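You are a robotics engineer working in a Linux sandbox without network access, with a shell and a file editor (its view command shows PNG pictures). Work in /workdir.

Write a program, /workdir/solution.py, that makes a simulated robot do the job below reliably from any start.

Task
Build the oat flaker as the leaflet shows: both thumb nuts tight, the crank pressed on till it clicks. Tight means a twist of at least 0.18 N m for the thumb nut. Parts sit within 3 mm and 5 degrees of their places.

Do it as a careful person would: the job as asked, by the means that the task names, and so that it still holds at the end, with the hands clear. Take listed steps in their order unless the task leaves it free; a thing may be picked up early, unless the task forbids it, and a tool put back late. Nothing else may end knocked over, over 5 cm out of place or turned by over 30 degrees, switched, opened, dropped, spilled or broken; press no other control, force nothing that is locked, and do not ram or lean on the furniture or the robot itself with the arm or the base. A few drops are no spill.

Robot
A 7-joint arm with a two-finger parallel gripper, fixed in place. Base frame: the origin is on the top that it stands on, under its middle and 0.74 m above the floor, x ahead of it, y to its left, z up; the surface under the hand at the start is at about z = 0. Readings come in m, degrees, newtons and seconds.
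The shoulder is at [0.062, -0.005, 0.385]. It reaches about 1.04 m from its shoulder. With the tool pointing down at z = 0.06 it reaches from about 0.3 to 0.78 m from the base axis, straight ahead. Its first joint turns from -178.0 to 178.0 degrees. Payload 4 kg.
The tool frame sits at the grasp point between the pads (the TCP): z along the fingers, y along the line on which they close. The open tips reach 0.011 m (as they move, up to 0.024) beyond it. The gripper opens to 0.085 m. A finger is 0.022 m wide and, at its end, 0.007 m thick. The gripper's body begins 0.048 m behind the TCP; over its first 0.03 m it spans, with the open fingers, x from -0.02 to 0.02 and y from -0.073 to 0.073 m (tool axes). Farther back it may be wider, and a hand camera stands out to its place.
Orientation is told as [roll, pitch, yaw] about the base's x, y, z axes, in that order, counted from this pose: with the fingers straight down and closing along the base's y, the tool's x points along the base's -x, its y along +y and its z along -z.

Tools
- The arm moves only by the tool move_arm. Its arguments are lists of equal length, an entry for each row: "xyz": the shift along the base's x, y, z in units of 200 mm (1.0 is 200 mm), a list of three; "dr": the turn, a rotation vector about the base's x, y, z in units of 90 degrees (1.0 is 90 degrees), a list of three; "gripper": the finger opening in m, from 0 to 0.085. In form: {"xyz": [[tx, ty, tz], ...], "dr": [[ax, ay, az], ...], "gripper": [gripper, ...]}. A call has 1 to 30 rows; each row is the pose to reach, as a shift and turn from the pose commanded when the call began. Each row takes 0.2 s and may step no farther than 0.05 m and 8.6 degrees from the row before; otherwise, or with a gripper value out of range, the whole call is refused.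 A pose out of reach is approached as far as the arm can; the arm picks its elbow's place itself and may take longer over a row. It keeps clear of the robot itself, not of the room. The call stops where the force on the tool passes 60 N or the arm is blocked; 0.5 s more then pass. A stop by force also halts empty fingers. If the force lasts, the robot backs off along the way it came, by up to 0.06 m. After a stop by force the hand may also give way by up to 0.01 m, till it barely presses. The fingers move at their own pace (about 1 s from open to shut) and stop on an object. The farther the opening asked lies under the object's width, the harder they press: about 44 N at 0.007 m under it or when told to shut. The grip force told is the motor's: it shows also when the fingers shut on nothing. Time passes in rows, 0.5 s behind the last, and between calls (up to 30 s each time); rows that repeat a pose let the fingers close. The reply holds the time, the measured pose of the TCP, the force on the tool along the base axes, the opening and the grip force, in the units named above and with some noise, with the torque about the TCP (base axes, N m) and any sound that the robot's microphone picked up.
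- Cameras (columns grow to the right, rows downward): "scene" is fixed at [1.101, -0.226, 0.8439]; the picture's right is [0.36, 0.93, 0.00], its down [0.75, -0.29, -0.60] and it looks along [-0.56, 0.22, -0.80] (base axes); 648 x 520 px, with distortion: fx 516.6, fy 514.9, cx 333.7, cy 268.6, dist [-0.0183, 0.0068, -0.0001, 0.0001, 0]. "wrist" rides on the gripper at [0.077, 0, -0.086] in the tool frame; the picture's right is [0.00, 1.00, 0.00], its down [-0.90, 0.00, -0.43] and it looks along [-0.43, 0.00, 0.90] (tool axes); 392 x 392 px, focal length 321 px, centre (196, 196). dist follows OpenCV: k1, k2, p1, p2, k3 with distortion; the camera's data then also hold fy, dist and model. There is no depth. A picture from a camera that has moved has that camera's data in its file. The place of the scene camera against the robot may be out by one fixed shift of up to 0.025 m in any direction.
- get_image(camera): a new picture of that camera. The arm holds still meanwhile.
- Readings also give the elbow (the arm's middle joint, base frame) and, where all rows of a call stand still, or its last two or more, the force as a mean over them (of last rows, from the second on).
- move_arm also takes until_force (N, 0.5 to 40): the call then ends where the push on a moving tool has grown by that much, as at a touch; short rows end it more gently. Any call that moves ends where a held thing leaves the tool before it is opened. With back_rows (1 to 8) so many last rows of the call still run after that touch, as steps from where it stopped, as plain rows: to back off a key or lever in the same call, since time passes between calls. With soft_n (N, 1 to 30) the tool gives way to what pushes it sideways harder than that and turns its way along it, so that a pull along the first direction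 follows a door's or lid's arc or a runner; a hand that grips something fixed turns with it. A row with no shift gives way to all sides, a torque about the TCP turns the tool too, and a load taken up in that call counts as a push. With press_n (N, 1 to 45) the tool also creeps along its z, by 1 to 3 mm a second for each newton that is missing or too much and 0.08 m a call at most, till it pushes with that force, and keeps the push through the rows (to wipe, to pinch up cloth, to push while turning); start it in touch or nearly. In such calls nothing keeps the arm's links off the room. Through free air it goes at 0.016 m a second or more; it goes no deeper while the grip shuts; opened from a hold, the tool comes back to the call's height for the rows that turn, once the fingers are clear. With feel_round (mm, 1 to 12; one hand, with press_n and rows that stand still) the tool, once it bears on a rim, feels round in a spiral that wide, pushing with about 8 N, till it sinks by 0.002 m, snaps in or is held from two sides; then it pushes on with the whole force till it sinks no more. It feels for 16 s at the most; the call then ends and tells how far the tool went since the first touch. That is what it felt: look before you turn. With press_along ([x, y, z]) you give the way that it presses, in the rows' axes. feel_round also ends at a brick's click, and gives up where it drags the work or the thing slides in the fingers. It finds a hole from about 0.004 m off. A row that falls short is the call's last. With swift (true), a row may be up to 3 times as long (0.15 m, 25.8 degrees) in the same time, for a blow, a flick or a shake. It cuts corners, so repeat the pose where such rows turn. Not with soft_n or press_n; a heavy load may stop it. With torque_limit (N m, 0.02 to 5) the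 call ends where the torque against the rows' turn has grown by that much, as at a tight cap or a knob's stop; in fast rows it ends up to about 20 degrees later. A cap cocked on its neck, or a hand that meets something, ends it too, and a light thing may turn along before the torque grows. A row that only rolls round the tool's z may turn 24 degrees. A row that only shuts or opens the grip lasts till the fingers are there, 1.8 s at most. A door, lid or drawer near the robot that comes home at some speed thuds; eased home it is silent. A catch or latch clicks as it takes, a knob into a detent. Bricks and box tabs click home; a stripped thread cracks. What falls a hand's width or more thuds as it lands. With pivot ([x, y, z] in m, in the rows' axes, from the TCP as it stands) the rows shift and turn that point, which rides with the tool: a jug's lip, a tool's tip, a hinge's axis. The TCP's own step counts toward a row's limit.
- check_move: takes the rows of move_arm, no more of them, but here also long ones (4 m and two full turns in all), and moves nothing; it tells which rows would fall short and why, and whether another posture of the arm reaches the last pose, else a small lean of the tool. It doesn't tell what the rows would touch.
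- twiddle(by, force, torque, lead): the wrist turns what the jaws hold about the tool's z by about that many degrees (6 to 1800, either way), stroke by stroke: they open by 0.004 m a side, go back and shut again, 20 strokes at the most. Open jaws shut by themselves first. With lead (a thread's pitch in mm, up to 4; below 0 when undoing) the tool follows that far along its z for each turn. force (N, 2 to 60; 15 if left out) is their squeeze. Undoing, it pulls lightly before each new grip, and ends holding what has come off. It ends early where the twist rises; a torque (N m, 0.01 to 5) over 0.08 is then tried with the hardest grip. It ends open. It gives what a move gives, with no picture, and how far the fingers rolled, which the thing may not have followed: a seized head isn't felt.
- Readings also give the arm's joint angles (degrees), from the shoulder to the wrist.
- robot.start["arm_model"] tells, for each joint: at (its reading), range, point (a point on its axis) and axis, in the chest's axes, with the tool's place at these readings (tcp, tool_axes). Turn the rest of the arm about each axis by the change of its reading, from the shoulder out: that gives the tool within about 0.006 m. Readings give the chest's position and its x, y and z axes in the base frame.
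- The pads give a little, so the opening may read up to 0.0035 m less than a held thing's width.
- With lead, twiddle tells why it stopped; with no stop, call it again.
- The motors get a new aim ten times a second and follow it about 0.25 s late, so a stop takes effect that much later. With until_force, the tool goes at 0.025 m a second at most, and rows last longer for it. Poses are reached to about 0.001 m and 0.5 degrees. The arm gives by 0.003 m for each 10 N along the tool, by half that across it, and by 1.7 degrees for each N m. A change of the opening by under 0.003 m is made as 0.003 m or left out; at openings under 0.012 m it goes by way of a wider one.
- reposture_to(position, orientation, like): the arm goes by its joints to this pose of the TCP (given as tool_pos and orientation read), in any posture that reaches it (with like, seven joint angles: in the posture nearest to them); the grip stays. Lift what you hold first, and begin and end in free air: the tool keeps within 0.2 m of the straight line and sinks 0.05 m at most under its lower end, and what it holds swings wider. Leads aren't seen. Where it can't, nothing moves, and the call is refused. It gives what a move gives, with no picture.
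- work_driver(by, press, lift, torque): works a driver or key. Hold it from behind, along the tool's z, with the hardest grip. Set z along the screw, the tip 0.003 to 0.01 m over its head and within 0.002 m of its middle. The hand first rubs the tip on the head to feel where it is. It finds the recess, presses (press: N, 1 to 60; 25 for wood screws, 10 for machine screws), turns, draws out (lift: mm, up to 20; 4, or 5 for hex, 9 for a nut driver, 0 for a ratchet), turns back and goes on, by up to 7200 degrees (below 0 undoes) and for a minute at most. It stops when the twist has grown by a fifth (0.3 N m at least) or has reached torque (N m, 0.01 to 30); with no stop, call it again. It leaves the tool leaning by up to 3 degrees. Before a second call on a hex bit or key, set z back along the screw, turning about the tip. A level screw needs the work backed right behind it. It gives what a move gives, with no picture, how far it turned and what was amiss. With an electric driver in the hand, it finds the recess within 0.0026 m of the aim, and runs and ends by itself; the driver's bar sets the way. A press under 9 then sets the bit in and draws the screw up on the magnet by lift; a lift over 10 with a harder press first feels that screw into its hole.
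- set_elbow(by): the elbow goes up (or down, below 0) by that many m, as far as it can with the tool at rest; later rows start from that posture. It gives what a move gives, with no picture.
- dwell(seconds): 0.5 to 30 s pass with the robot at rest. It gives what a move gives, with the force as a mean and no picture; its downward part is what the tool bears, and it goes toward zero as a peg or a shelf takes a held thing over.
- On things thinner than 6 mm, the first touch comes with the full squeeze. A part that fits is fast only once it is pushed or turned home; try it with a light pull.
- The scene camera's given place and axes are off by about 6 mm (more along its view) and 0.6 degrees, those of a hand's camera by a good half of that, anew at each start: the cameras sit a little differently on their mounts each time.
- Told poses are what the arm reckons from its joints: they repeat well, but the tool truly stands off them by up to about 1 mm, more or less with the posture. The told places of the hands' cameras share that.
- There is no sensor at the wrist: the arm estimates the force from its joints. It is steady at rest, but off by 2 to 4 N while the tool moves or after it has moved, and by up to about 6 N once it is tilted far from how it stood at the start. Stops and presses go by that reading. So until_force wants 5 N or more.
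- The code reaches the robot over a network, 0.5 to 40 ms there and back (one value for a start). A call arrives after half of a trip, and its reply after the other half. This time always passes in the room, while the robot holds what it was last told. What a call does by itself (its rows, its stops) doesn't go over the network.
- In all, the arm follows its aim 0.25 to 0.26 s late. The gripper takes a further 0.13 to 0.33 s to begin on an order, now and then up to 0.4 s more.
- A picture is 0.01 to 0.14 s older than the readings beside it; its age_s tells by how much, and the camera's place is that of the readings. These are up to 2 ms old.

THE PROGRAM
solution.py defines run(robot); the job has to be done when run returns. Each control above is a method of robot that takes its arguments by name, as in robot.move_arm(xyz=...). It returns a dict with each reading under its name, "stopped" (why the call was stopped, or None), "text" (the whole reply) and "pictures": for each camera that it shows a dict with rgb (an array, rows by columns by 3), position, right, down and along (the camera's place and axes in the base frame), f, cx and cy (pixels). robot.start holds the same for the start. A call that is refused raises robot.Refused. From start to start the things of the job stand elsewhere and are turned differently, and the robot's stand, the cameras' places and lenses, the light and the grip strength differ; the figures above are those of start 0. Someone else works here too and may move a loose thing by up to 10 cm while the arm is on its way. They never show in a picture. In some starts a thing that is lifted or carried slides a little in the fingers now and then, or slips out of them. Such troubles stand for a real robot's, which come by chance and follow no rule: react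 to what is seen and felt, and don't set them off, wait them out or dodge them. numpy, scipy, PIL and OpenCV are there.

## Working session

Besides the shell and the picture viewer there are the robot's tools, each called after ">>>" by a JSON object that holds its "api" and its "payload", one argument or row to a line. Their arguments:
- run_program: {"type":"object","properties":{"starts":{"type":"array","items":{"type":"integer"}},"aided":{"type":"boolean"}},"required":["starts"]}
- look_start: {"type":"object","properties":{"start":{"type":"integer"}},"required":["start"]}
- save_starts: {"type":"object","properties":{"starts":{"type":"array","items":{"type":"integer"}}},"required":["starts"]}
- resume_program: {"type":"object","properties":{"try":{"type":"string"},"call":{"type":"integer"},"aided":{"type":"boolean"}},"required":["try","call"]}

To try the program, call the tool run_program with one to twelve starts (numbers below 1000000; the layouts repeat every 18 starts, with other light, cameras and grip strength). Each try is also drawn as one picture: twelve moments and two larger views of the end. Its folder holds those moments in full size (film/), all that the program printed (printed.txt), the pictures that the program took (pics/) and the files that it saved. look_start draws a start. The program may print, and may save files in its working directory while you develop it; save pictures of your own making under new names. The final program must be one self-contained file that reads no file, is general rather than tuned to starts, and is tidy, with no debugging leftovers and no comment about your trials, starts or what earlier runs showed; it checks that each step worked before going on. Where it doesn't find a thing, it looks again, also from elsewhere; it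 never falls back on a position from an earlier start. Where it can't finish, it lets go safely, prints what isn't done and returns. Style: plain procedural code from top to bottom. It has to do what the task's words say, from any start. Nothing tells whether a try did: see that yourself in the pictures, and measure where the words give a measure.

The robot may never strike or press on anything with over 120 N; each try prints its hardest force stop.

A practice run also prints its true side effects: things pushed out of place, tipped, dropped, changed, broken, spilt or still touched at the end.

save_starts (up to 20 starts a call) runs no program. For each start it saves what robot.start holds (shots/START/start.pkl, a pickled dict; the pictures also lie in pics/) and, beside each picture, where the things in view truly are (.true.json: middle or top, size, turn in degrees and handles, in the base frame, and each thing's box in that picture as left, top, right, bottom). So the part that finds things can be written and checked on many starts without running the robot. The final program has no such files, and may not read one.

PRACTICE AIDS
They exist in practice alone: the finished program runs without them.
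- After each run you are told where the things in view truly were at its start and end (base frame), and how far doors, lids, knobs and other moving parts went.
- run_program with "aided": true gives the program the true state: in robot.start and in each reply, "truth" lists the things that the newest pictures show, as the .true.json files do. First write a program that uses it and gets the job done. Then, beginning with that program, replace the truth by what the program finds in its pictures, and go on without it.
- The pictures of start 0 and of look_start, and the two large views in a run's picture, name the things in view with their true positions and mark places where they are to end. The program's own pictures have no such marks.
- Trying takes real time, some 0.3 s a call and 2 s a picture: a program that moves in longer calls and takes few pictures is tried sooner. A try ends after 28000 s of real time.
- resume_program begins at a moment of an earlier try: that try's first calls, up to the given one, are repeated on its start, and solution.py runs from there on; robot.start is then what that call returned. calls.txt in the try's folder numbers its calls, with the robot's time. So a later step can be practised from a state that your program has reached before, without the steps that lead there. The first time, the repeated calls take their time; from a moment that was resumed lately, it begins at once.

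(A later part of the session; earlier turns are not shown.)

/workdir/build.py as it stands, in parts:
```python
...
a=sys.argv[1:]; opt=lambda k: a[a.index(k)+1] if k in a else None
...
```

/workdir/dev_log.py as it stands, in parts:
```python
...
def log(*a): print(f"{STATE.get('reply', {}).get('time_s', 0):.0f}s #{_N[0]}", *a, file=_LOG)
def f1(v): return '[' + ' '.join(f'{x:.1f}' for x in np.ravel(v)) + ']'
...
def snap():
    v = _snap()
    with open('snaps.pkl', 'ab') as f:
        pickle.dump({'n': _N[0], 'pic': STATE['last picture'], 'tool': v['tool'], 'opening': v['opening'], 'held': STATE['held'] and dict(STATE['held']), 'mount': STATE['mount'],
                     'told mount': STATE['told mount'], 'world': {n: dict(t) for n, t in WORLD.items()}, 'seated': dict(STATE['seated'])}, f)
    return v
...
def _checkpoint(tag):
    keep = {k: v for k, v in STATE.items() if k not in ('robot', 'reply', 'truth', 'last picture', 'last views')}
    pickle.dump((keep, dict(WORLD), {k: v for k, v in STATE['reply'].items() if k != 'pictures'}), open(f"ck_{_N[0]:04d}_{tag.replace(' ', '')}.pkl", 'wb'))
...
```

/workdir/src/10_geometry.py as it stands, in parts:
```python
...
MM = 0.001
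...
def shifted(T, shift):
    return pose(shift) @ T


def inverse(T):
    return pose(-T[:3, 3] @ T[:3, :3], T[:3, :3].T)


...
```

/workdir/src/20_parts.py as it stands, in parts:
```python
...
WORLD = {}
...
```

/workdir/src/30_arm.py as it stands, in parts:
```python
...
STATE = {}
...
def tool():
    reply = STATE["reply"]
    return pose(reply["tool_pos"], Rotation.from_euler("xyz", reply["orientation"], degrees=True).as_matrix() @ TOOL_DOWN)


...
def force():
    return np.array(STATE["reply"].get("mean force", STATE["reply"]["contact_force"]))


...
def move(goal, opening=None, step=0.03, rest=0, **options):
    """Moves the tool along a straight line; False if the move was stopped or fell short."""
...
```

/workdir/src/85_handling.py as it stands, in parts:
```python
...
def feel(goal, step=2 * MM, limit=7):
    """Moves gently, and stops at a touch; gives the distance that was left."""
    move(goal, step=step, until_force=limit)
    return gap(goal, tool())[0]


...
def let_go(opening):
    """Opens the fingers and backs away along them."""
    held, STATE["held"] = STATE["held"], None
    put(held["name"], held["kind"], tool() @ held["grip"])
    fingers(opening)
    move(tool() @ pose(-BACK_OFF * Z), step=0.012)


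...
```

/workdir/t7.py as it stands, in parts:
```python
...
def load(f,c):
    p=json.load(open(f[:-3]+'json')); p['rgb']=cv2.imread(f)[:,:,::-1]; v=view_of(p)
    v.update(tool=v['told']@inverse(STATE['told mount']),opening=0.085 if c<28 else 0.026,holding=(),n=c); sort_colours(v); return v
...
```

```bash
cd /workdir && cat src/80_watching.py src/85_handling.py src/90_main.py
```

```text
# ---------------------------------------------------------------- keeping track of things

SURE = 0.55


def views_round(target, reach, slants, skip=(), size=0.02):
    """Pictures of a target from several sides."""
    views = []
    for slant in slants:
        view = look(target, reach, slant, views, skip, size)
        views += [view] if view else []
    return views


def survey(slant, aside=0.03):
    """Pictures all along the board."""
    stops = [(u, aside * (-1) ** k, BOARD_TOP) for k, u in enumerate(np.linspace(-0.42, 0.42, 7))]
    views = []
    for stop in sorted(apply(WORLD["board"]["T"], stops), key=np.linalg.norm):
        view = look(stop, 0.45, slant, views[-1:])
        views += [view] if view else []
    return views


def take_stock():
    """Finds the board, the leaflet and the parts, and how the camera sits; False without the frame."""
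    pictures = STATE["robot"].start["pictures"]
    STATE["told mount"] = STATE["mount"] = inverse(tool()) @ camera_pose(pictures["wrist"])
    put("board", "board", board_in_scene(view_of(pictures["scene"])))
    put("unknown", "unknown", WORLD["board"]["T"])
    move(shifted(tool(), Z * max(0, 0.34 - tool()[2, 3])))
    views = survey(16)
    del WORLD["unknown"]
    find_board(views)
    find_leaflet(views)
    large = ["frame", "hopper", "bridge", "lid"]
    for name in large:
        find(name, views)
    if "frame" not in WORLD and find("frame", survey(28, 0.08)) < 0.45:
        return False
    close = views_round(middle_of("frame"), 0.24, (10, 45, 45, 45), ("frame",))
    calibrate(views + close, [name for name in ["board"] + large if name in WORLD])
    for name in KINDS:
        find(name, views + close if name == "frame" else views)
    calibrate(views + close, [name for name in ["board", *KINDS] if name in WORLD])
    for name, kind in (("bridge", "rest"), ("idle roller", "cradle"), ("drive roller", "cradle")):
        if name in WORLD:
            along = unit(WORLD[name]["T"][:3, 0] * (1, 1, 0))
            put(f"{name}'s {kind}", kind, pose((*middle_of(name)[:2], BOARD_TOP), np.c_[along, np.cross(Z, along), Z]))
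    return True


def audit(views):
    """Forgets the loose parts that the views should show but don't."""
    for name in [name for name in KINDS if name in WORLD and name != "frame"]:
        points = apply(WORLD[name]["T"], shape_of(name)["patches"][0])
        showing = [view for view in views
                   if (in_picture(view, pixels(view, points)) & ~covered(view, points, (name,))).mean() > 0.7]
        if showing and colouring(KINDS[name], WORLD[name]["T"], showing, (name,)) < 0.15:
            del WORLD[name]


def locate(name):
    """Makes sure from close by where a part lies, and searches for it if it isn't where it was."""
    last = STATE["lost"].pop(name, None)
    for attempt in range(5):
        if name in WORLD:
            last = middle_of(name)
            views = views_round(last, 0.15 + 1.1 * shape_of(name)["radius"], (20, 40), (name,))
            found = recognise(name, last, views, anywhere=last[2] > 0.06 or attempt > 1)
            if found["quality"] > SURE - 0.03 * attempt:
                put(name, KINDS[name], found["T"])
                return True
            del WORLD[name]
        if attempt == 0 and last is not None:
            views = views_round(last * (1, 1, 0), 0.38, (15, 30, 30))
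        else:
            views = survey(12 + 6 * attempt, 0.1 * (-1) ** attempt)
        audit(views)
        for lost in [name] + [other for other in KINDS if other != name]:
            if lost not in WORLD and lost not in STATE["seated"] and lost != (STATE["held"] or {}).get("name"):
                find(lost, views)
    return False


def spin_lock(kind, T):
    """The weight that keeps a round part from turning about its axis in a fit."""
    turns = (0.1, 1e3, 1e3) if "roller" in kind else (1e3, 1e3, 0.1 if kind in ROUND else 1e3)
    return trust(turns, 1e3, T[:3, :3])


def see_grip(view):
    """Measures how the held part sits between the fingers; gives how well it was seen.

    One picture tells little of depth, so the part keeps its depth in the fingers unless it has clearly slid."""
    held, axes = STATE["held"], view["tool"][:3, :3]
    shape, pads = MODELS[held["kind"]], pose(held["centre"])

    def fitted(slip, pitch, depth):
        guess = view["tool"] @ slip @ held["grip"]
        lever = apply(view["tool"], held["centre"]) - guess[:3, 3]
        prior = trust((0.15, pitch, 0.15), (3, 0.3, depth), axes, lever) + spin_lock(held["kind"], guess)
        return fit(held["kind"], guess, [view], (id(shape),), prior, (4, 3, 2, 2, 1.5, 1.5, 1, 1))

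    steady = best = fitted(pose(), 0.15, 0.03)
    for x, z, pitch in ((0, 0, 0), (0, 0, 9), (0, 0, -9), (0, 5, 0), (5, 0, 0), (-5, 0, 0), (0, -4, 0), (0, 9, 0),
                        (0, 0, 20), (0, 0, -20), (0, 0, 35), (0, 0, -35)):
        slid = fitted(pose(np.array((x, 0, z)) * MM) @ pads @ turn(Y, pitch) @ inverse(pads), 6, 3)
        off, turned = gap(slid[0] @ inverse(held["grip"]) @ pads, steady[0] @ inverse(held["grip"]) @ pads)
        if max(off, np.radians(turned) * shape["radius"]) > 2.5 * MM and slid[1] > best[1] + 0.04:
            best = slid
        if best[1] > 0.75:
            break
    if best[1] > 0.4:
        held["grip"] = inverse(view["tool"]) @ best[0]
        view["holding"] = ((shape, best[0]),)
    return best[1]


def see_frame(views):
    """Measures the frame's pose anew; False if it isn't near where it was. It keeps its height and tilt unless it has rocked."""
    before = WORLD["frame"]["T"]
    T, quality = fit("frame", before, views, ("frame",), trust(1, 3))
    if angle(T[:3, 2], before[:3, 2]) < (1.5 if len(views) == 1 else 0.9):
        steady = nudged(before, difference(T, before) * (0, 0, 1, 1, 1, 0))
        T, quality = fit("frame", steady, views, ("frame",), trust((0.005, 0.005, 2), (3, 3, 0.01)), (3, 2, 1.5, 1, 1))
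    if quality > 0.45:
        put("frame", "frame", T)
    return quality > 0.45


def locate_frame():
    return see_frame(views_round(middle_of("frame"), 0.26, (25, 45), ("frame",))) or locate("frame")


# ---------------------------------------------------------------- taking and leaving parts

# In mm: how far aside and how high a seated part may seem to be, and how far its seat truly lets it move.
LEEWAY = {"scoop": (2.3, 3, 2.3), "idle roller": (4, 4.2, (2, 0.3, 0)), "drive roller": (4, 4.2, (2, 0.3, 0)),
          "hopper": (3.5, 3, 1), "lid": (4, 3, 2)}


def feel(goal, step=2 * MM, limit=7):
    """Moves gently, and stops at a touch; gives the distance that was left."""
    move(goal, step=step, until_force=limit)
    return gap(goal, tool())[0]


def holding():
    """Whether the fingers still stand at the held part's width."""
    return -4.5 * MM < width() - STATE["held"]["width"] < 3 * MM


def held_corners():
    return apply(tool() @ STATE["held"]["grip"], MODELS[STATE["held"]["kind"]]["corners"])


def lift():
    """Raises the held part off what it lay on, and clear of the frame's pins if it was among them."""
    frame, corners = WORLD["frame"]["T"], held_corners()
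    if (np.abs(apply(inverse(frame), corners.mean(0))[:2]) > (0.07, 0.06)).any():
        return move(shifted(tool(), 0.04 * Z), step=0.008)
    rise = apply(frame, MODELS["frame"]["corners"])[:, 2].max() + 0.015 - corners[:, 2].min()
    return feel(shifted(tool(), max(rise, 0.03) * frame[:3, 2]), 5 * MM, 12) < 3 * MM


def take(name, plan):
    """Picks a part up; False if it isn't in the hand afterwards."""
    kind, goal, opening = KINDS[name], plan["take"]["tool"], plan["take"]["opening"]
    back = pose(-BACK_OFF * Z)
    if not travel(goal @ back, opening):
        return False
    before = WORLD[name]["T"]
    T, quality = fit(kind, before, [snap()], (name,), trust((0.3, 0.3, 2), (2, 2, 0.3)) + spin_lock(kind, before))
    if quality < 0.35 or gap(T, before)[0] > 5 * MM:
        return False
    goal = T @ inverse(before) @ goal
    settle(goal @ back)
    if feel(goal, 4 * MM, 8) < 2 * MM:
        fingers(0)
        STATE["held"] = {"name": name, "kind": kind, **plan["hold"]}
        STATE["held"]["grip"] = pose(apply(inverse(tool()), goal[:3, 3]) * (1, 0, 1)) @ plan["hold"]["grip"]
        if holding():
            del WORLD[name]
            if lift() and holding() and see_grip(snap()) > 0.4:
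                return True
            put(name, kind, T)
            if holding():
                feel(goal, 4 * MM)
        STATE["held"] = None
        fingers(opening)
    move(tool() @ back, step=0.012)
    return False


def let_go(opening):
    """Opens the fingers and backs away along them."""
    held, STATE["held"] = STATE["held"], None
    put(held["name"], held["kind"], tool() @ held["grip"])
    fingers(opening)
    move(tool() @ pose(-BACK_OFF * Z), step=0.012)


def set_down(stop):
    """Leaves the held part on the board; False if the hand couldn't get there."""
    held = STATE["held"]
    if not travel(shifted(stop["part"] @ inverse(held["grip"]), 0.04 * Z)) or not holding():
        return False
    see_grip(snap())
    goal = stop["part"] @ inverse(held["grip"])
    settle(shifted(goal, 0.012 * Z))
    feel(shifted(goal, -0.5 * MM * Z), 1.5 * MM, 6)
    let_go(stop["opening"])
    return True


def put_aside():
    """Frees the hand: sets down what it still holds, wherever there is room."""
    held = STATE["held"]
    for spot in free_spots(held["name"]):
        stop = holding() and best_stop(held["name"], resting_stops(held["name"], spot), held["index"])
        if stop and set_down(stop):
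            return
    if holding():
        feel(shifted(tool(), Z * (BOARD_TOP - held_corners()[:, 2].min())), 4 * MM)
        let_go(min(0.085, held["width"] + 0.012))
    else:
        STATE["held"], STATE["lost"][held["name"]] = None, tool()[:3, 3]


def work_in(goal, along):
    """Slides the held part home, and feels round for the way wherever it catches."""
    for _ in range(4):
        ahead = (goal[:3, 3] - tool()[:3, 3]) @ along
        feel(shifted(STATE["aim"], (ahead + 0.5 * MM) * along), 3 * MM, 6)
        if not holding() or (goal[:3, 3] - tool()[:3, 3]) @ along < 2.8 * MM:
            return holding()
        move(STATE["aim"], rest=2, press_n=9, feel_round=3, press_along=along.tolist())
    return False


def bring_to_seat(stop):
    """Carries the held part along its seat's path, looking at part and frame on the way."""
    held, seat = STATE["held"], stop["seat"]
    release = inverse(WORLD["frame"]["T"]) @ stop["part"]

    def aim(shift):
        return WORLD["frame"]["T"] @ pose(shift) @ release @ inverse(held["grip"])

    if not travel(aim(seat["shifts"][0])):
        return False
    for count, shift in enumerate(seat["shifts"]):
        if count and feel(aim(shift), 5 * MM) > 2.5 * MM or not holding():
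            return False
        if count < 2:
            view = snap()
            if see_grip(view) < 0.4 or not see_frame([view]):
                return False
            settle(aim(shift))
    return work_in(aim(ORIGIN), -unit(seat["path"][-1]))


def back_out(stop):
    """Draws the hand back out of a seat that the part didn't go into."""
    out = unit(stop["seat"]["path"][-1])
    left = (stop["tool"][:3, 3] + stop["seat"]["path"][0] - tool()[:3, 3]) @ out
    if left > 0 and gap(stop["tool"], tool())[0] < 0.15:
        feel(shifted(tool(), left * out), 5 * MM, 20)


def check_seat(name, home):
    """Looks whether a part that was let go sits in its seat, and if so counts it to the frame."""
    kind = KINDS[name]
    put(name, kind, WORLD["frame"]["T"] @ home)
    views = views_round(middle_of(name), 0.21, (35, 50), (name,))
    if not views or not see_frame(views):
        return False
    frame = WORLD["frame"]["T"]
    guesses = [frame @ pose(high * MM * Z) @ home for high in (0, 5, 9, 20, 30, 41)]
    T, quality = max((fit(kind, guess, views, (name,), trust(3, 3) + spin_lock(kind, guess)) for guess in guesses),
                     key=lambda found: found[1] - 0.05 * (gap(found[0], guesses[0])[0] > 3 * MM))
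    put(name, kind, T)
    off = difference(inverse(frame) @ T, home)[3:] / MM
    aside, high, play = LEEWAY.get(kind, (3.5, 3.5, 0.4))
    if quality < 0.45 or np.hypot(*off[:2]) > aside or abs(off[2]) > high or gap(T, frame @ home)[1] > 4:
        return False
    join(name, home, shifted(home, np.clip(off, -np.array(play), play) * (MM, MM, 0)))
    return True


# ---------------------------------------------------------------- the job

ORDER = ["scoop", "bearing 1", "bearing 2", "idle roller", "drive roller", "keeper 1", "keeper 2", "bridge",
         "nut 1", "nut 2", "hopper", "lid", "crank"]


def install(name):
    """Gets one part from wherever it lies into its seat."""
    for _ in range(12):
        if not locate(name):
            return False
        plan = plan_for(name)
        if plan is None:
            return False
        if not take(name, plan):
            STATE["failed"].append(plan["take"]["tool"])
            continue
        stop = plan["leave"]
        if stop["seat"] is None:
            if not set_down(stop):
                put_aside()
            continue
        home = stop["seat"]["home"] @ inverse(stop["seat"]["T"]) @ stop["part"]
        if not bring_to_seat(stop):
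            STATE["failed"].append(stop["tool"])
            back_out(stop)
            put_aside()
            locate_frame()
            continue
        if KINDS[name] == "nut":
            screw_down(name)
        elif name == "crank":
            press_on(stop)
        else:
            let_go(stop["opening"])
        if check_seat(name, home):
            return True
    return False


def run(robot):
    connect(robot)
    if not take_stock():
        print("Nothing is done: the frame was not found.")
        return
    for count, name in enumerate(ORDER):
        if not install(name):
            print("Not fitted:", ", ".join(ORDER[count:]))
            break
    move(shifted(tool(), 0.05 * Z))
```

```bash
cd /workdir && cat dev_log.py build.py e5.py e6.py lg.sh tl.py; ls runs; cat runs/020*/printed.txt | head -50
```

```text
import pickle, time, base64, zlib
_LOG = open('log.txt', 'w', buffering=1); _N = [0]; _D = [0]
STOP_AFTER = None
RESUME = None
def log(*a): print(f"{STATE.get('reply', {}).get('time_s', 0):.0f}s #{_N[0]}", *a, file=_LOG)
def f1(v): return '[' + ' '.join(f'{x:.1f}' for x in np.ravel(v)) + ']'
def d6(A, B, axes=np.eye(3)):
    d = difference(A, B); return f"turn{f1(np.degrees(d[:3] @ axes))} shift{f1(1e3 * d[3:] @ axes)}"
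class Spy:
    def __init__(s, r): s.r = r; s.start = r.start; s.Refused = r.Refused
    def __getattr__(s, n):
        def call(**k):
            _N[0] += 1; before = tool() if 'reply' in STATE else None
            try: out = getattr(s.r, n)(**k)
            except s.r.Refused as e: _N[0] -= 1; log('REFUSED', n, str(e)[:200]); raise
            if n not in ('move_arm', 'get_image', 'reposture_to'): log('  ', n, k, out['text'].replace('\n', ' | ')[:700])
            elif out.get('stopped') or 'sound' in out['text'] or 'short' in out['text'] or 'press_n' in k:
                log('  ', n, 'stopped:', str(out.get('stopped'))[:62], 'F', out.get('contact_force'), 'w', out.get('width'),
                    {a: b for a, b in out.items() if not a.startswith(('stopped', 'joints allow')) and a not in ('text', 'time_s', 'tool_pos', 'orientation', 'contact_force', 'wrist_torque', 'width', 'gripper_force', 'joint angles', 'elbow', 'chest position', 'chest axes', 'pictures', 'truth')})
            if 'press_n' in k: log('     moved (tool axes)', f1(1e3 * (np.array(out['tool_pos']) - before[:3, 3]) @ before[:3, :3]))
            if n == 'get_image': STATE['last picture'] = out['pictures'][k['camera']]
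            if 'truth' in out: STATE['truth'] = out['truth']
            return out
        return call
def _save(view, tag, extra=()):
    K = 2
    im = cv2.resize(np.clip(view['rgb'], 0, 255).astype(np.uint8), None, fx=K, fy=K, interpolation=cv2.INTER_CUBIC)
    items = [(n, MODELS[t['kind']], t['T'], (255, 0, 255)) for n, t in WORLD.items() if n in KINDS] + [('h', s, T, (0, 255, 0)) for s, T in view['holding']]
    for name, sh, T, col in items:
        idx, c = outline(sh, T, view, (name, id(sh)) if name == 'h' else (name,))
        for u in (pixels(view, apply(T, sh['point'][idx])) + 0.5) * K - 0.5: cv2.circle(im, tuple(int(round(x)) for x in u), 1, col, -1)
    _D[0] += 1; cv2.imwrite(f'd{_N[0]:04d}_{_D[0] % 10}_{tag}.jpg', im[:, :, ::-1], [1, 85])
def _wrap(name, after):
    inner = globals()[name]
    def outer(*a, **k):
        ctx = {'grip': STATE.get('held') and STATE['held']['grip'], 'frame': WORLD.get('frame', {}).get('T'), 't': time.process_time(), 'W': {n: t['T'] for n, t in WORLD.items()}}
        out = inner(*a, **k); after(out, ctx, *a, **k); return out
    globals()[name] = outer
_TRUE = {'frame': 'flaker frame', 'scoop': 'flake scoop', 'bearing': 'bearing bar', 'keeper': 'keeper bar', 'bridge': 'bridge plate', 'lid': 'hopper lid', 'nut': 'thumb nut', 'crank': 'crank handle'}
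def _err(kind, T, axes=np.eye(3)):
    ts = [np.array(t['centre']) for t in STATE.get('truth', ()) if t['name'] == _TRUE.get(kind, kind)]
    m = apply(T, (BARE_FRAME if kind == 'frame' else MODELS[kind])['middle'])
    return 'ERR' + f1(1e3 * (m - min(ts, key=lambda t: np.linalg.norm(t - m))) @ axes) if ts else ''
_wrap('see_grip', lambda q, c, v: (log(f"   grip q={q:.2f}", d6(STATE['held']['grip'], c['grip']), _err(STATE['held']['kind'], v['tool'] @ STATE['held']['grip'], v['tool'][:3, :3])), _save(v, 'grip')))
_wrap('see_frame', lambda ok, c, vs: (log('   frame', ok, d6(WORLD['frame']['T'], c['frame'], c['frame'][:3, :3]), _err('frame', WORLD['frame']['T'], vs[-1]['tool'][:3, :3])), len(vs) > 1 or _save(vs[-1], 'frame')))
_wrap('views_round', lambda vs, c, *a, **k: STATE.update({'last views': vs}))
_wrap('recognise', lambda r, c, n, *a, **k: STATE.get('stocked') and log(f"   recognise {n} q={r['quality']:.2f}", (f1(1e3 * apply(r['T'], MODELS[KINDS[n]]['middle'])), f"up {f1(r['T'][2, :3] * 10)}") if r['T'] is not None else ''))
_wrap('locate', lambda ok, c, n: log('  locate', n, ok, d6(WORLD[n]['T'], c['W'][n]) if n in WORLD and n in c['W'] else '', _err(KINDS[n], WORLD[n]['T']) if n in WORLD else ''))
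_wrap('plan_for', lambda p, c, n: log('  plan', n, p and f"cost {p['cost']:.1f} x{p['transfers']} w{p['hold']['width'] * 1e3:.0f} G{f1(1e3 * inverse(p['hold']['grip'])[:3, 3])} dir{f1(10 * p['hold']['grip'][2, :3])} tilts {angle(p['take']['tool'][:3, 2], -Z):.0f},{angle(p['leave']['tool'][:3, 2], -Z):.0f} open {p['take']['opening'] * 1e3:.0f}", f"{time.process_time() - c['t']:.0f}s"))
_wrap('take', lambda ok, c, n, p: log('  take', n, ok, 'w', width(), 'F', STATE['reply']['gripper_force']))
_wrap('travel', lambda ok, c, *a, **k: ok or log('   travel failed'))
_wrap('feel', lambda left, c, *a, **k: log(f"   feel left {left * 1e3:.1f} F", f1(force())))
for _n in ('set_down', 'put_aside', 'bring_to_seat', 'let_go'): _wrap(_n, lambda ok, c, *a, _n=_n, **k: log('  ' + _n, ok))
def _seat(ok, c, n, home):
    T = STATE['seated'][n]['T'] if ok else inverse(WORLD['frame']['T']) @ WORLD[n]['T'] if n in WORLD and 'frame' in WORLD else home
    log('  check_seat', n, ok, d6(T, home), STATE.pop('seat fit', ''), _err(KINDS[n], WORLD['frame']['T'] @ T) if 'frame' in WORLD else '')
    for v in STATE['last views']: _save(v, 'seat')
_wrap('check_seat', _seat)
_wrap('join', lambda r, c, n, home, T: n in c['W'] and STATE.update({'seat fit': 'seen ' + d6(inverse(WORLD['frame']['T']) @ c['W'][n], home)}))
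def _stock(ok, c):
    STATE['stocked'] = True
    log('stock', ok, 'mount', d6(STATE['mount'], STATE['told mount']), 'missing', [n for n in KINDS if n not in WORLD])
_wrap('take_stock', _stock)
_snap = snap
def snap():
    v = _snap()
    with open('snaps.pkl', 'ab') as f:
        pickle.dump({'n': _N[0], 'pic': STATE['last picture'], 'tool': v['tool'], 'opening': v['opening'], 'held': STATE['held'] and dict(STATE['held']), 'mount': STATE['mount'],
                     'told mount': STATE['told mount'], 'world': {n: dict(t) for n, t in WORLD.items()}, 'seated': dict(STATE['seated'])}, f)
    return v
class TooMany(Exception): pass
_TRIES = [0]; MAX_TRIES = 5
_locate = locate
def locate(name):
    _TRIES[0] += name != 'frame'
    if _TRIES[0] > MAX_TRIES: raise TooMany
    return _locate(name)
_install, _run, _take_stock, _connect = install, run, take_stock, connect
def _checkpoint(tag):
    keep = {k: v for k, v in STATE.items() if k not in ('robot', 'reply', 'truth', 'last picture', 'last views')}
    pickle.dump((keep, dict(WORLD), {k: v for k, v in STATE['reply'].items() if k != 'pictures'}), open(f"ck_{_N[0]:04d}_{tag.replace(' ', '')}.pkl", 'wb'))
def install(name):
    if name in STATE['seated']: return True
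    _checkpoint(name); log('INSTALL', name)
    _TRIES[0] = 0
    try: ok = _install(name)
    except TooMany: ok = False
    log('INSTALLED' if ok else 'FAILED', name)
    if name == STOP_AFTER: _checkpoint('end'); return False
    return ok
def _restore(robot):
    n, (keep, world, reply) = pickle.loads(zlib.decompress(base64.b64decode(RESUME)))
    _N[0] = n; STATE.clear(); STATE.update(keep, robot=robot, reply=reply); WORLD.clear(); WORLD.update(world)
    STATE.setdefault('failed', [])
    for name, part in list(STATE['seated'].items()): join(name, part['home'], part['T'] if abs(part['T'][2, 3] - part['home'][2, 3]) < 1e-6 else part['home'])
def run(robot):
    global take_stock, connect
    if RESUME: connect, take_stock = _restore, lambda: True
    _run(Spy(robot))
"""python build.py [--stop NAME] [--resume runs/X/ck_..pkl] [--extra file] [--final]"""
import sys,glob,pickle,zlib,base64,re,os
a=sys.argv[1:]; opt=lambda k: a[a.index(k)+1] if k in a else None
s=''.join(open(f).read() for f in sorted(glob.glob('/workdir/src/*.py')))
if '--final' not in a:
    d=open('/workdir/dev_log.py').read()
    if opt('--stop'): d=d.replace('STOP_AFTER = None','STOP_AFTER = %r'%opt('--stop'))
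    if opt('--resume'):
        f=glob.glob(opt('--resume'))[0]; n=int(re.search(r'ck_(\d+)',f).group(1))
        d=d.replace('RESUME = None','RESUME = %r'%base64.b64encode(zlib.compress(pickle.dumps((n,pickle.load(open(f,'rb')))))))
        print('resume',os.path.basename(os.path.dirname(f)),'call',n)
    s+=d
    if opt('--extra'): s+='\n\n'+open(opt('--extra')).read()
compile(s,'solution.py','exec'); open('/workdir/solution.py','w').write(s)
def height():
    return f1(1e3 * apply(inverse(WORLD['frame']['T']), tool()[:3, 3]))
def screw_down(name):
        robot = STATE['robot']; lead = 1.25 if name == 'nut 1' else 2.0
        up = WORLD['frame']['T'][:3, 2]
        log('nut at', f1(1e3 * (inverse(WORLD['frame']['T']) @ tool() @ STATE['held']['grip'])[:3, 3]), 'tcp', height())
        feel(shifted(STATE['aim'], -0.008 * up), MM, 5)
        log('nut at', f1(1e3 * (inverse(WORLD['frame']['T']) @ tool() @ STATE['held']['grip'])[:3, 3]), 'tcp', height())
        T = tool() @ STATE['held']['grip']; see_grip(snap()); STATE['held'] = None; put(name, 'nut', T)
        for k in range(6):
            r = robot.twiddle(by=720, force=15, torque=0.25, lead=lead); note(r); STATE['opening'] = width()
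            v = snap(); best = max((fit('nut', shifted(T, -d * MM * up), [v], (name,), trust(0.1, (0.3, 0.3, 5))) for d in (0, 2, 4)), key=lambda f: f[1]); T = best[0]; put(name, 'nut', T); _save(v, 'nut')
            log('seen', f1(1e3 * (inverse(WORLD['frame']['T']) @ T)[:3, 3]), round(best[1], 2), 'tcp', height(), 'true', [t['centre'] for t in STATE['truth'] if t['name'] == 'thumb nut'])
            if r['stopped']: break
        move(shifted(tool(), 0.05 * up))
MAX_TRIES = 3
def tru(n): return [t['centre'] for t in STATE['truth'] if t['name'] == n]
def mouth(): return 1e3 * (inverse(WORLD['frame']['T']) @ tool() @ STATE['held']['grip'])[:3, 3]
_work_in = work_in
def work_in(goal, along):
    feel(shifted(STATE['aim'], ((goal[:3, 3] - tool()[:3, 3]) @ along) * along), 2 * MM, 5); log('mouth', f1(mouth()))
    if mouth()[0] > 74:
        move(STATE['aim'], rest=2, press_n=7, feel_round=3, press_along=along.tolist()); log('mouth', f1(mouth()))
    return True
def press_on(stop):
    F = WORLD['frame']['T']; out = F[:3, 0]
    _save(snap(), 'in'); log(tru('crank handle'), tru('flaker frame'), tru('drive roller'))
    for k in range(14):
        if mouth()[0] < 65: break
        move(shifted(STATE['aim'], -1.5 * MM * out), rest=2); log('mouth', f1(mouth()), 'F', f1(force() @ F[:3, :3]))
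        if force() @ out > 9: break
    _save(snap(), 'in'); log(tru('crank handle'), tru('flaker frame'), tru('drive roller'))
    move(shifted(STATE['aim'], 1 * MM * out))
    let_go(stop['opening']); note(STATE['robot'].dwell(seconds=3))
    _save(snap(), 'free'); log(tru('crank handle'), tru('flaker frame'), tru('drive roller'))
    del WORLD['crank']
    move(shifted(tool(), 0.04 * Z + 0.04 * out))
    P = F @ pose(np.array([110, -15.5, 104]) * MM, np.diag([1.0, -1, -1]))
    log('travel', travel(shifted(P, 0.04 * Z), 0.0)); move(P); v = snap(); _save(v, 'pre'); log(tru('crank handle'), tru('flaker frame'), tru('drive roller'))
    feel(shifted(P, -0.016 * out), 2 * MM, 5)
    for k in range(24):
        move(shifted(STATE['aim'], -1 * MM * out), rest=2); STATE['aim'] = STATE['aim']
        log('face', f1(1e3 * apply(inverse(F), tool()[:3, 3]) - (11, 0, 0)), 'F', f1(force() @ F[:3, :3]))
        if k % 6 == 5: snap(); log(tru('crank handle'), tru('flaker frame'), tru('drive roller'))
        if force() @ out > 48 or apply(inverse(F), tool()[:3, 3])[0] < 0.087: break
    move(P); _save(snap(), 'post'); log(tru('crank handle'), tru('flaker frame'), tru('drive roller'))
    move(shifted(P, 0.06 * Z)); raise TooMany
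MAX_TRIES = 3
# lg.sh run pattern-from [lines]
cut -c1-${W:-160} runs/$1/log.txt | sed 's/stopped: stopped in //; s/the force on the tool changed by as much as */touch /; s/it sank and bears again, or is held from two/sank/' | awk -v p="$2" '$0~p{f=1} f' | grep -v "${V:-let_go\|bring_to_seat True\|INSTALLED\|zzzz}" | head -${3:-60}
import sys,cv2,numpy as np,glob
# tl.py out cols size files...
n=int(sys.argv[2]); S=int(sys.argv[3]); fs=[f for p in sys.argv[4:] for f in sorted(glob.glob(p))]
ims=[]
for f in fs:
    im=cv2.imread(f); im=cv2.resize(im,(S,int(S*im.shape[0]/im.shape[1])),interpolation=cv2.INTER_AREA if S<im.shape[1] else cv2.INTER_CUBIC)
    im=cv2.copyMakeBorder(im,0,max(0,S-im.shape[0]),0,0,cv2.BORDER_CONSTANT)[:S]
    cv2.putText(im,f.split('/')[-1][:-4],(4,14),0,0.5,(0,0,255),1); ims.append(im)
while len(ims)%n: ims.append(ims[0]*0)
cv2.imwrite(sys.argv[1],np.vstack([np.hstack(ims[i:i+n]) for i in range(0,len(ims),n)]))
002_start15
003_start15
004_start15
005_start15
006_start7
008_start0
008_start3
008_start5
008_start7
009_start18
009_start30
010_start1
010_start2
010_start3
010_start4
010_start5
010_start6
010_start7
010_start8
011_start10
011_start11
011_start13
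011_start14
011_start15
011_start16
011_start17
011_start9
012_start15
013_start15
014_start15
015_start15
016_start15
017_start14
017_start15
017_start17
017_start2
017_start7
017_start9
018_start9
019_start9
020_start9
Not fitted: crank
```

```bash
cd /workdir && W=260 V=zzzz bash lg.sh 020_start9 INSTALL 120; ls runs/020_start9 runs/020_start9/film | head -80; tail -60 runs/020_start9/calls.txt | cut -c1-160
```

```text
1052s #416 INSTALL crank
1060s #420    recognise crank q=0.74 ('[687.5 410.0 24.1]', 'up [0.0 10.0 -0.0]')
1060s #420   locate crank True turn[6.0 10.3 1.0] shift[-0.0 -0.9 -8.7] ERR[-0.5 -1.0 0.1]
1060s #420   plan crank cost 15.1 x2 w20 G[0.4 20.9 -0.0] dir[1.2 -9.9 0.0] tilts 7,7 open 34 12s
1082s #426    feel left 1.1 F [2.0 -1.4 1.1]
1084s #429    grip q=0.57 turn[-0.0 -0.7 0.0] shift[1.4 0.0 -2.9] ERR[0.4 1.6 -2.5]
1084s #429   take crank True w 0.0199 F 29.6
1089s #431    grip q=0.58 turn[-0.0 0.0 0.0] shift[-0.0 0.0 0.0] ERR[0.2 1.4 -2.8]
1091s #434    move_arm row 9: touch F [1.2, -1.1, 1.9] w 0.0199 {}
1093s #434    feel left 3.7 F [1.2 -1.1 1.9]
1096s #436   let_go None
1096s #436   set_down True
1099s #440    recognise crank q=0.74 ('[470.3 213.8 23.9]', 'up [-0.0 10.0 0.0]')
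1099s #440   locate crank True turn[-0.1 0.3 -0.2] shift[-1.2 -2.0 -3.2] ERR[0.3 -1.2 -0.1]
1099s #440   plan crank cost 10.9 x1 w20 G[6.5 20.9 -0.0] dir[-2.6 -9.7 0.0] tilts 15,21 open 34 6s
1112s #445    feel left 0.2 F [1.1 -1.4 1.5]
1115s #448    grip q=0.62 turn[0.0 -0.0 0.0] shift[0.2 -0.1 -0.0] ERR[-0.5 1.0 0.1]
1115s #448   take crank True w 0.0199 F 29.8
1128s #452    grip q=0.65 turn[0.0 0.0 0.0] shift[0.1 -0.1 -0.0] ERR[0.9 0.1 0.3]
1128s #452    frame True turn[0.0 -0.0 0.2] shift[-1.9 0.2 0.0] ERR[-2.3 -0.4 0.5]
1132s #455    feel left 0.9 F [1.0 -1.9 0.4]
1132s #456    grip q=0.68 turn[0.0 0.0 0.0] shift[0.1 -0.1 -0.0] ERR[0.5 0.5 -0.2]
1132s #456    frame True turn[0.0 -0.0 0.9] shift[0.9 -0.6 -0.0] ERR[-1.4 0.2 0.4]
1136s #459    feel left 1.0 F [1.3 -2.2 1.3]
1136s #459 mouth [65.6 -15.1 86.5]
1136s #459   bring_to_seat True
1136s #460 [[0.427, -0.093, 0.094]] [[0.46, -0.01, 0.076]] [[0.441, -0.013, 0.101]]
1137s #461 mouth [64.7 -15.4 86.1] F [4.4 1.4 1.5]
1137s #462 [[0.426, -0.092, 0.094]] [[0.46, -0.01, 0.076]] [[0.441, -0.013, 0.101]]
1141s #465   let_go None
1141s #466    dwell {'seconds': 3} time_s: 1144.5 | tool_pos: [0.4242, -0.0841, 0.1677] | orientation: [15.9, -14.3, 58.8] | contact_force: [1.4, -0.3, 1.0] | mean force: [1.4, -0.26, 1.02] | wrist_torque: [-0.02, -0.01, -0.03] | width: 0.0261 | gripper_force:
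1144s #467 [[0.405, -0.081, 0.076]] [[0.46, -0.01, 0.076]] [[0.441, -0.013, 0.101]]
1148s #470 travel True
1149s #472 [[0.405, -0.081, 0.076]] [[0.46, -0.01, 0.076]] [[0.441, -0.013, 0.101]]
1149s #473    move_arm row 8: touch F [0.5, -3.7, -0.5] w 0.0 {}
1152s #473    feel left 2.3 F [0.5 -3.7 -0.5]
1153s #474 face [85.2 -15.4 103.8] F [4.7 2.1 0.0]
1154s #475 face [85.1 -15.5 103.8] F [6.5 2.2 0.1]
1155s #476 face [85.0 -15.4 103.9] F [7.6 1.5 0.5]
1156s #477 face [85.0 -15.5 103.9] F [9.2 2.2 0.5]
1157s #478 face [84.8 -15.6 103.9] F [11.8 2.0 0.8]
1158s #479 face [84.7 -15.8 103.9] F [13.4 2.6 0.8]
1158s #480 [[0.406, -0.081, 0.076]] [[0.46, -0.01, 0.076]] [[0.441, -0.013, 0.101]]
1160s #481 face [84.5 -15.5 103.9] F [14.6 1.9 1.0]
1161s #482 face [84.4 -15.5 103.9] F [17.0 1.7 1.4]
1162s #483 face [83.6 -15.9 103.9] F [16.6 1.8 1.8]
1163s #484 face [83.5 -15.9 103.9] F [16.8 1.2 2.1]
1164s #485 face [81.7 -15.8 104.0] F [16.7 0.2 2.3]
1165s #486 face [80.7 -15.6 104.1] F [16.5 0.7 2.3]
1165s #487 [[0.407, -0.077, 0.076]] [[0.462, -0.007, 0.076]] [[0.443, -0.009, 0.101]]
1166s #488 face [79.3 -15.6 104.2] F [16.8 0.6 2.1]
1167s #489 face [79.3 -15.5 104.2] F [16.7 0.6 2.2]
1169s #490 face [75.4 -15.6 104.1] F [11.7 1.6 2.9]
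1169s #492 [[0.41, -0.073, 0.076]] [[0.465, -0.002, 0.076]] [[0.446, -0.004, 0.101]]
1170s #493 FAILED crank
runs/020_start9:
calls.txt
ck_0416_crank.pkl
d0429_1_grip.jpg
d0431_2_grip.jpg
d0448_3_grip.jpg
d0452_4_grip.jpg
d0452_5_frame.jpg
d0456_6_grip.jpg
d0456_7_frame.jpg
d0460_8_in.jpg
d0462_9_in.jpg
d0467_0_free.jpg
d0472_1_pre.jpg
d0492_2_post.jpg
film
film.png
log.txt
pics
printed.txt
snaps.pkl
solution.py

runs/020_start9/film:
00_476s.png
01_502s.png
02_580s.png
03_640s.png
04_700s.png
05_739s.png
06_870s.png
07_930s.png
08_980s.png
09_1032s.png
10_1147s.png
11_1171s.png
435 1094.4 s move_arm
436 1095.9 s move_arm
437 1096.9 s move_arm
438 1096.9 s get_image
439 1098.9 s move_arm
440 1098.9 s get_image
441 1107.6 s move_arm
442 1107.6 s get_image
443 1108.4 s move_arm
444 1109.1 s move_arm
445 1112.2 s move_arm
446 1113.5 s move_arm
447 1115.3 s move_arm
448 1115.3 s get_image
449 1121.0 s move_arm
450 1126.3 s reposture_to
451 1128.4 s move_arm
452 1128.4 s get_image
453 1129.7 s move_arm
454 1130.4 s move_arm
455 1131.5 s move_arm
456 1131.5 s get_image
457 1132.8 s move_arm
458 1133.5 s move_arm
459 1136.1 s move_arm
460 1136.1 s get_image
461 1137.4 s move_arm
462 1137.5 s get_image
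463 1138.3 s move_arm
464 1139.4 s move_arm
465 1141.0 s move_arm
466 1144.5 s dwell
467 1144.5 s get_image
468 1145.6 s move_arm
469 1146.9 s move_arm
470 1148.3 s move_arm
471 1149.2 s move_arm
472 1149.2 s get_image
473 1151.6 s move_arm
474 1152.7 s move_arm
475 1153.8 s move_arm
476 1155.0 s move_arm
477 1156.1 s move_arm
478 1157.2 s move_arm
479 1158.3 s move_arm
480 1158.3 s get_image
481 1159.5 s move_arm
482 1160.7 s move_arm
483 1161.8 s move_arm
484 1162.9 s move_arm
485 1164.0 s move_arm
486 1165.1 s move_arm
487 1165.2 s get_image
488 1166.3 s move_arm
489 1167.4 s move_arm
490 1168.6 s move_arm
491 1169.3 s move_arm
492 1169.3 s get_image
493 1170.5 s move_arm
494 1171.4 s move_arm
```

View /workdir/start0/pics/000_scene.png

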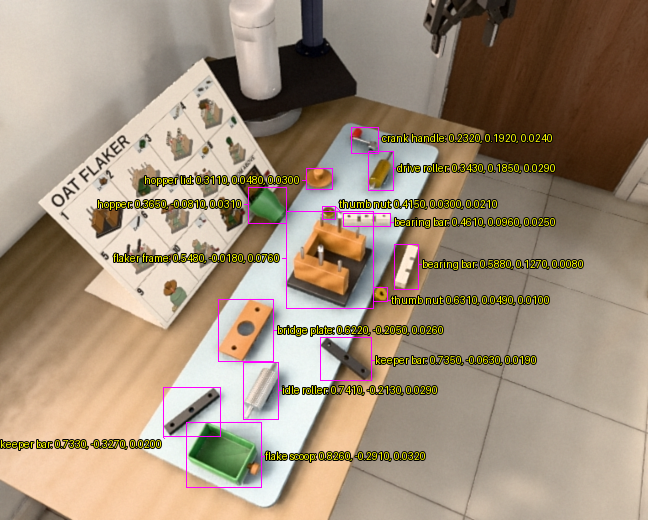

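```bash
cd /workdir && grep -il "sound\|heard\|thud\|click" runs/*/log.txt runs/*/printed.txt runs/*/calls.txt 2>/dev/null; grep -ih "sound\|heard\|thud\|click" runs/*/log.txt | cut -c1-300 | head; python - <<'E'
import json,glob,pickle
f=sorted(glob.glob('shots/9/pics/*scene*.true.json')+glob.glob('shots/9/*scene*.true.json'))[0]
d=json.load(open(f))
for t in (d if isinstance(d,list) else d.get('things',d)): 
    if any(k in t['name'] for k in ('crank','roller','frame','board','nut')): print({k:v for k,v in t.items() if k!='box'})
s=pickle.load(open('shots/9/start.pkl','rb')); print(list(s.keys())); print(s['text'][:1500])
E
ls tmp | head -100
```

```text
{'name': 'flaker frame', 'centre': [0.46, -0.01, 0.076], 'size': [0.14, 0.12, 0.124], 'yaw': -119.0, 'tilt': 0, 'foot_top_z': [0.014, 0.138]}
{'name': 'drive roller', 'centre': [0.682, 0.3, 0.029], 'size': [0.03, 0.03, 0.13], 'yaw': -44.0, 'tilt': 90, 'foot_top_z': [0.012, 0.046]}
{'name': 'idle roller', 'centre': [0.29, -0.104, 0.029], 'size': [0.03, 0.03, 0.104], 'yaw': -44.0, 'tilt': 90, 'foot_top_z': [0.012, 0.046]}
{'name': 'thumb nut', 'centre': [0.562, 0.047, 0.021], 'size': [0.026, 0.026, 0.014], 'yaw': -134.0, 'tilt': 0, 'foot_top_z': [0.014, 0.028]}
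{'name': 'thumb nut', 'centre': [0.738, 0.279, 0.021], 'size': [0.026, 0.026, 0.014], 'yaw': -144.0, 'tilt': 0, 'foot_top_z': [0.014, 0.028]}
{'name': 'crank handle', 'centre': [0.688, 0.411, 0.024], 'size': [0.07, 0.02, 0.053], 'yaw': 136.0, 'tilt': 90, 'foot_top_z': [0.014, 0.034]}
{'name': 'flaker board', 'centre': [0.465, 0.11, 0.011], 'size': [0.86, 0.24, 0.022], 'yaw': 46.0, 'tilt': 0, 'foot_top_z': [0.0, 0.022]}
['stopped', 'text', 'time_s', 'tool_pos', 'orientation', 'contact_force', 'wrist_torque', 'width', 'gripper_force', 'joint angles', 'elbow', 'chest position', 'chest axes', 'pictures', 'arm_model']
time_s: 0.0
tool_pos: [0.3766, -0.1817, 0.2765]
orientation: [0.0, 0.0, 0.0]
contact_force: [0.0, 0.0, 0.0]
wrist_torque: [0.0, 0.0, 0.0]
width: 0.085
gripper_force: 0.0
joint angles: [-7.9, 17.9, 28.2, 113.5, -10.8, 51.1, -138.3]
elbow: [0.1899, -0.0239, 0.7839]
chest position: [-0.0002, -0.0001, 0.3849]
chest axes: [[1.0, 0.0, 0.0], [0.0, 1.0, 0.0], [0.0, 0.0, 1.0]]
50_fit.bak
a.png
b.png
ck_0057_b.pkl
col.pkl
gt.pkl
m0.png
m1.png
m13.pkl
m2.png
meas.pkl
o1
o2
w0.pkl
w1.pkl
w10.pkl
w11.pkl
w12.pkl
w13.pkl
w14.pkl
w15.pkl
w16.pkl
w17.pkl
w2.pkl
w3.pkl
w4.pkl
w5.pkl
w6.pkl
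w7.pkl
w8.pkl
w9.pkl
```

```bash
cd /workdir
python - <<'E'
s=open('/workdir/dev_log.py').read()
old=s[s.index("            if n not in ('move_arm', 'get_image', 'reposture_to')"):s.index("            if 'press_n' in k: log('     moved")]
new='''            other = {a: b for a, b in out.items() if not a.startswith(('stopped', 'joints allow')) and a not in _USUAL}
            if n not in ('move_arm', 'get_image', 'reposture_to'): log('  ', n, k, str(out.get('stopped'))[:70], other, 'w', out.get('width'), 'tq', out.get('wrist_torque'))
            elif out.get('stopped') or other or 'short' in out['text'] or 'press_n' in k:
                log('  ', n, 'stopped:', str(out.get('stopped'))[:62], 'F', out.get('contact_force'), 'w', out.get('width'), other)
'''
s=s.replace(old,new).replace("class Spy:","_USUAL = ('text', 'time_s', 'tool_pos', 'orientation', 'contact_force', 'mean force', 'wrist_torque', 'width', 'gripper_force', 'joint angles', 'elbow', 'chest position', 'chest axes', 'pictures', 'truth')\nclass Spy:")
open('/workdir/dev_log.py','w').write(s)
E
cat > e7.py <<'E'
def tru(n): return [t['centre'] for t in STATE['truth'] if t['name'] == n]
def mouth(): return 1e3 * (inverse(WORLD['frame']['T']) @ tool() @ STATE['held']['grip'])[:3, 3]
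def state(tag):
    F = WORLD['frame']['T']
    log(tag, 'mouth', f1(mouth()), 'F', f1(force() @ F[:3, :3]), '|', [l for l in STATE['reply']['text'].split('\n') if l.split(':')[0] not in _USUAL])
def work_in(goal, along):
    _checkpoint('mouth')
    feel(shifted(STATE['aim'], ((goal[:3, 3] - tool()[:3, 3]) @ along - 6 * MM) * along), 2 * MM, 5); state('in')
    return True
def press_on(stop):
    F = WORLD['frame']['T']; out = F[:3, 0]
    def tr(): snap(); log(tru('crank handle'), tru('flaker frame'), tru('drive roller'))
    tr()
    for k in range(30):
        move(shifted(STATE['aim'], -1.2 * MM * out), rest=2); state('push')
        if force() @ out > 13: break
    tr()
    for k in range(14):
        move(shifted(STATE['aim'], 1.2 * MM * out), rest=2); state('pull')
        if force() @ out < -11: break
    tr()
    for k in range(30):
        move(shifted(STATE['aim'], -1.2 * MM * out), rest=2); state('push')
        if force() @ out > 8: break
    for k in range(12):
        move(shifted(STATE['aim'], -1.2 * MM * out - 0.8 * MM * Z), rest=2); state('slant')
        if force() @ out > 40: break
        if k % 4 == 3: tr()
    tr()
    move(shifted(tool(), 0 * out), rest=2); state('relax')
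    for k in range(14):
        move(shifted(STATE['aim'], 1.2 * MM * out), rest=2); state('pull')
        if force() @ out < -11: break
    tr()
    let_go(stop['opening']); raise TooMany
MAX_TRIES = 3
E
python build.py --resume 'runs/019_start9/ck_0416*.pkl' --extra e7.py || ls runs/019_start9 runs/020_start9 | grep ck_
```

```text
resume 019_start9 call 416
```

>>> {"api": "resume_program", "payload": {
  "try": "019_start9",
  "call": 416,
  "aided": true
}}

```text
start 9: the program ran to its end; ended at 1213 s after 115 calls; force stops 0; side effects: none; picture: runs/021_start9/film.png
truly, at the start (base frame, m): flaker frame middle [0.46, -0.01, 0.076], turned -119.0 degrees; flake scoop middle [0.213, -0.19, 0.032], turned 46.0 degrees; bearing bar middle [0.617, 0.14, 0.025], turned 171.0 degrees; keeper bar middle [0.343, 0.118, 0.02], turned -172.0 degrees; bearing bar middle [0.421, 0.189, 0.025], turned -84.0 degrees; keeper bar middle [0.71, 0.218, 0.02], turned -166.0 degrees; drive roller middle [0.682, 0.3, 0.029], turned -44.0 degrees; idle roller middle [0.29, -0.104, 0.029], turned -44.0 degrees; bridge plate middle [0.296, 0.015, 0.026], turned 46.0 degrees; hopper middle [0.486, 0.268, 0.047], turned 128.0 degrees; hopper lid middle [0.556, 0.396, 0.024], turned 106.0 degrees; thumb nut middle [0.562, 0.047, 0.021], turned -134.0 degrees; thumb nut middle [0.738, 0.279, 0.021], turned -144.0 degrees; crank handle middle [0.688, 0.411, 0.024], turned 136.0 degrees; flaker board middle [0.465, 0.11, 0.011], turned 46.0 degrees
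truly, at the end (base frame, m): flaker frame middle [0.466, -0.003, 0.076], turned -119.0 degrees; flake scoop middle [0.454, 0.004, 0.048], turned -119.0 degrees; bearing bar middle [0.486, 0.034, 0.095], turned 61.0 degrees; keeper bar middle [0.486, 0.034, 0.112], turned -119.0 degrees; bearing bar middle [0.445, -0.04, 0.095], turned -119.0 degrees; keeper bar middle [0.445, -0.04, 0.112], turned 61.0 degrees; drive roller middle [0.446, -0.008, 0.101], turned 151.0 degrees; idle roller middle [0.479, -0.01, 0.101], turned -29.0 degrees; bridge plate middle [0.466, -0.003, 0.122], turned -119.0 degrees; hopper middle [0.465, -0.002, 0.151], turned 106.0 degrees; hopper lid middle [0.465, -0.001, 0.193], turned 11.0 degrees; thumb nut middle [0.445, -0.039, 0.133], turned -76.0 degrees; thumb nut middle [0.486, 0.034, 0.133], turned -170.0 degrees; crank handle middle [0.408, -0.075, 0.076], turned 150.0 degrees; flaker board middle [0.47, 0.117, 0.011], turned 46.0 degrees
Not fitted: crank
```

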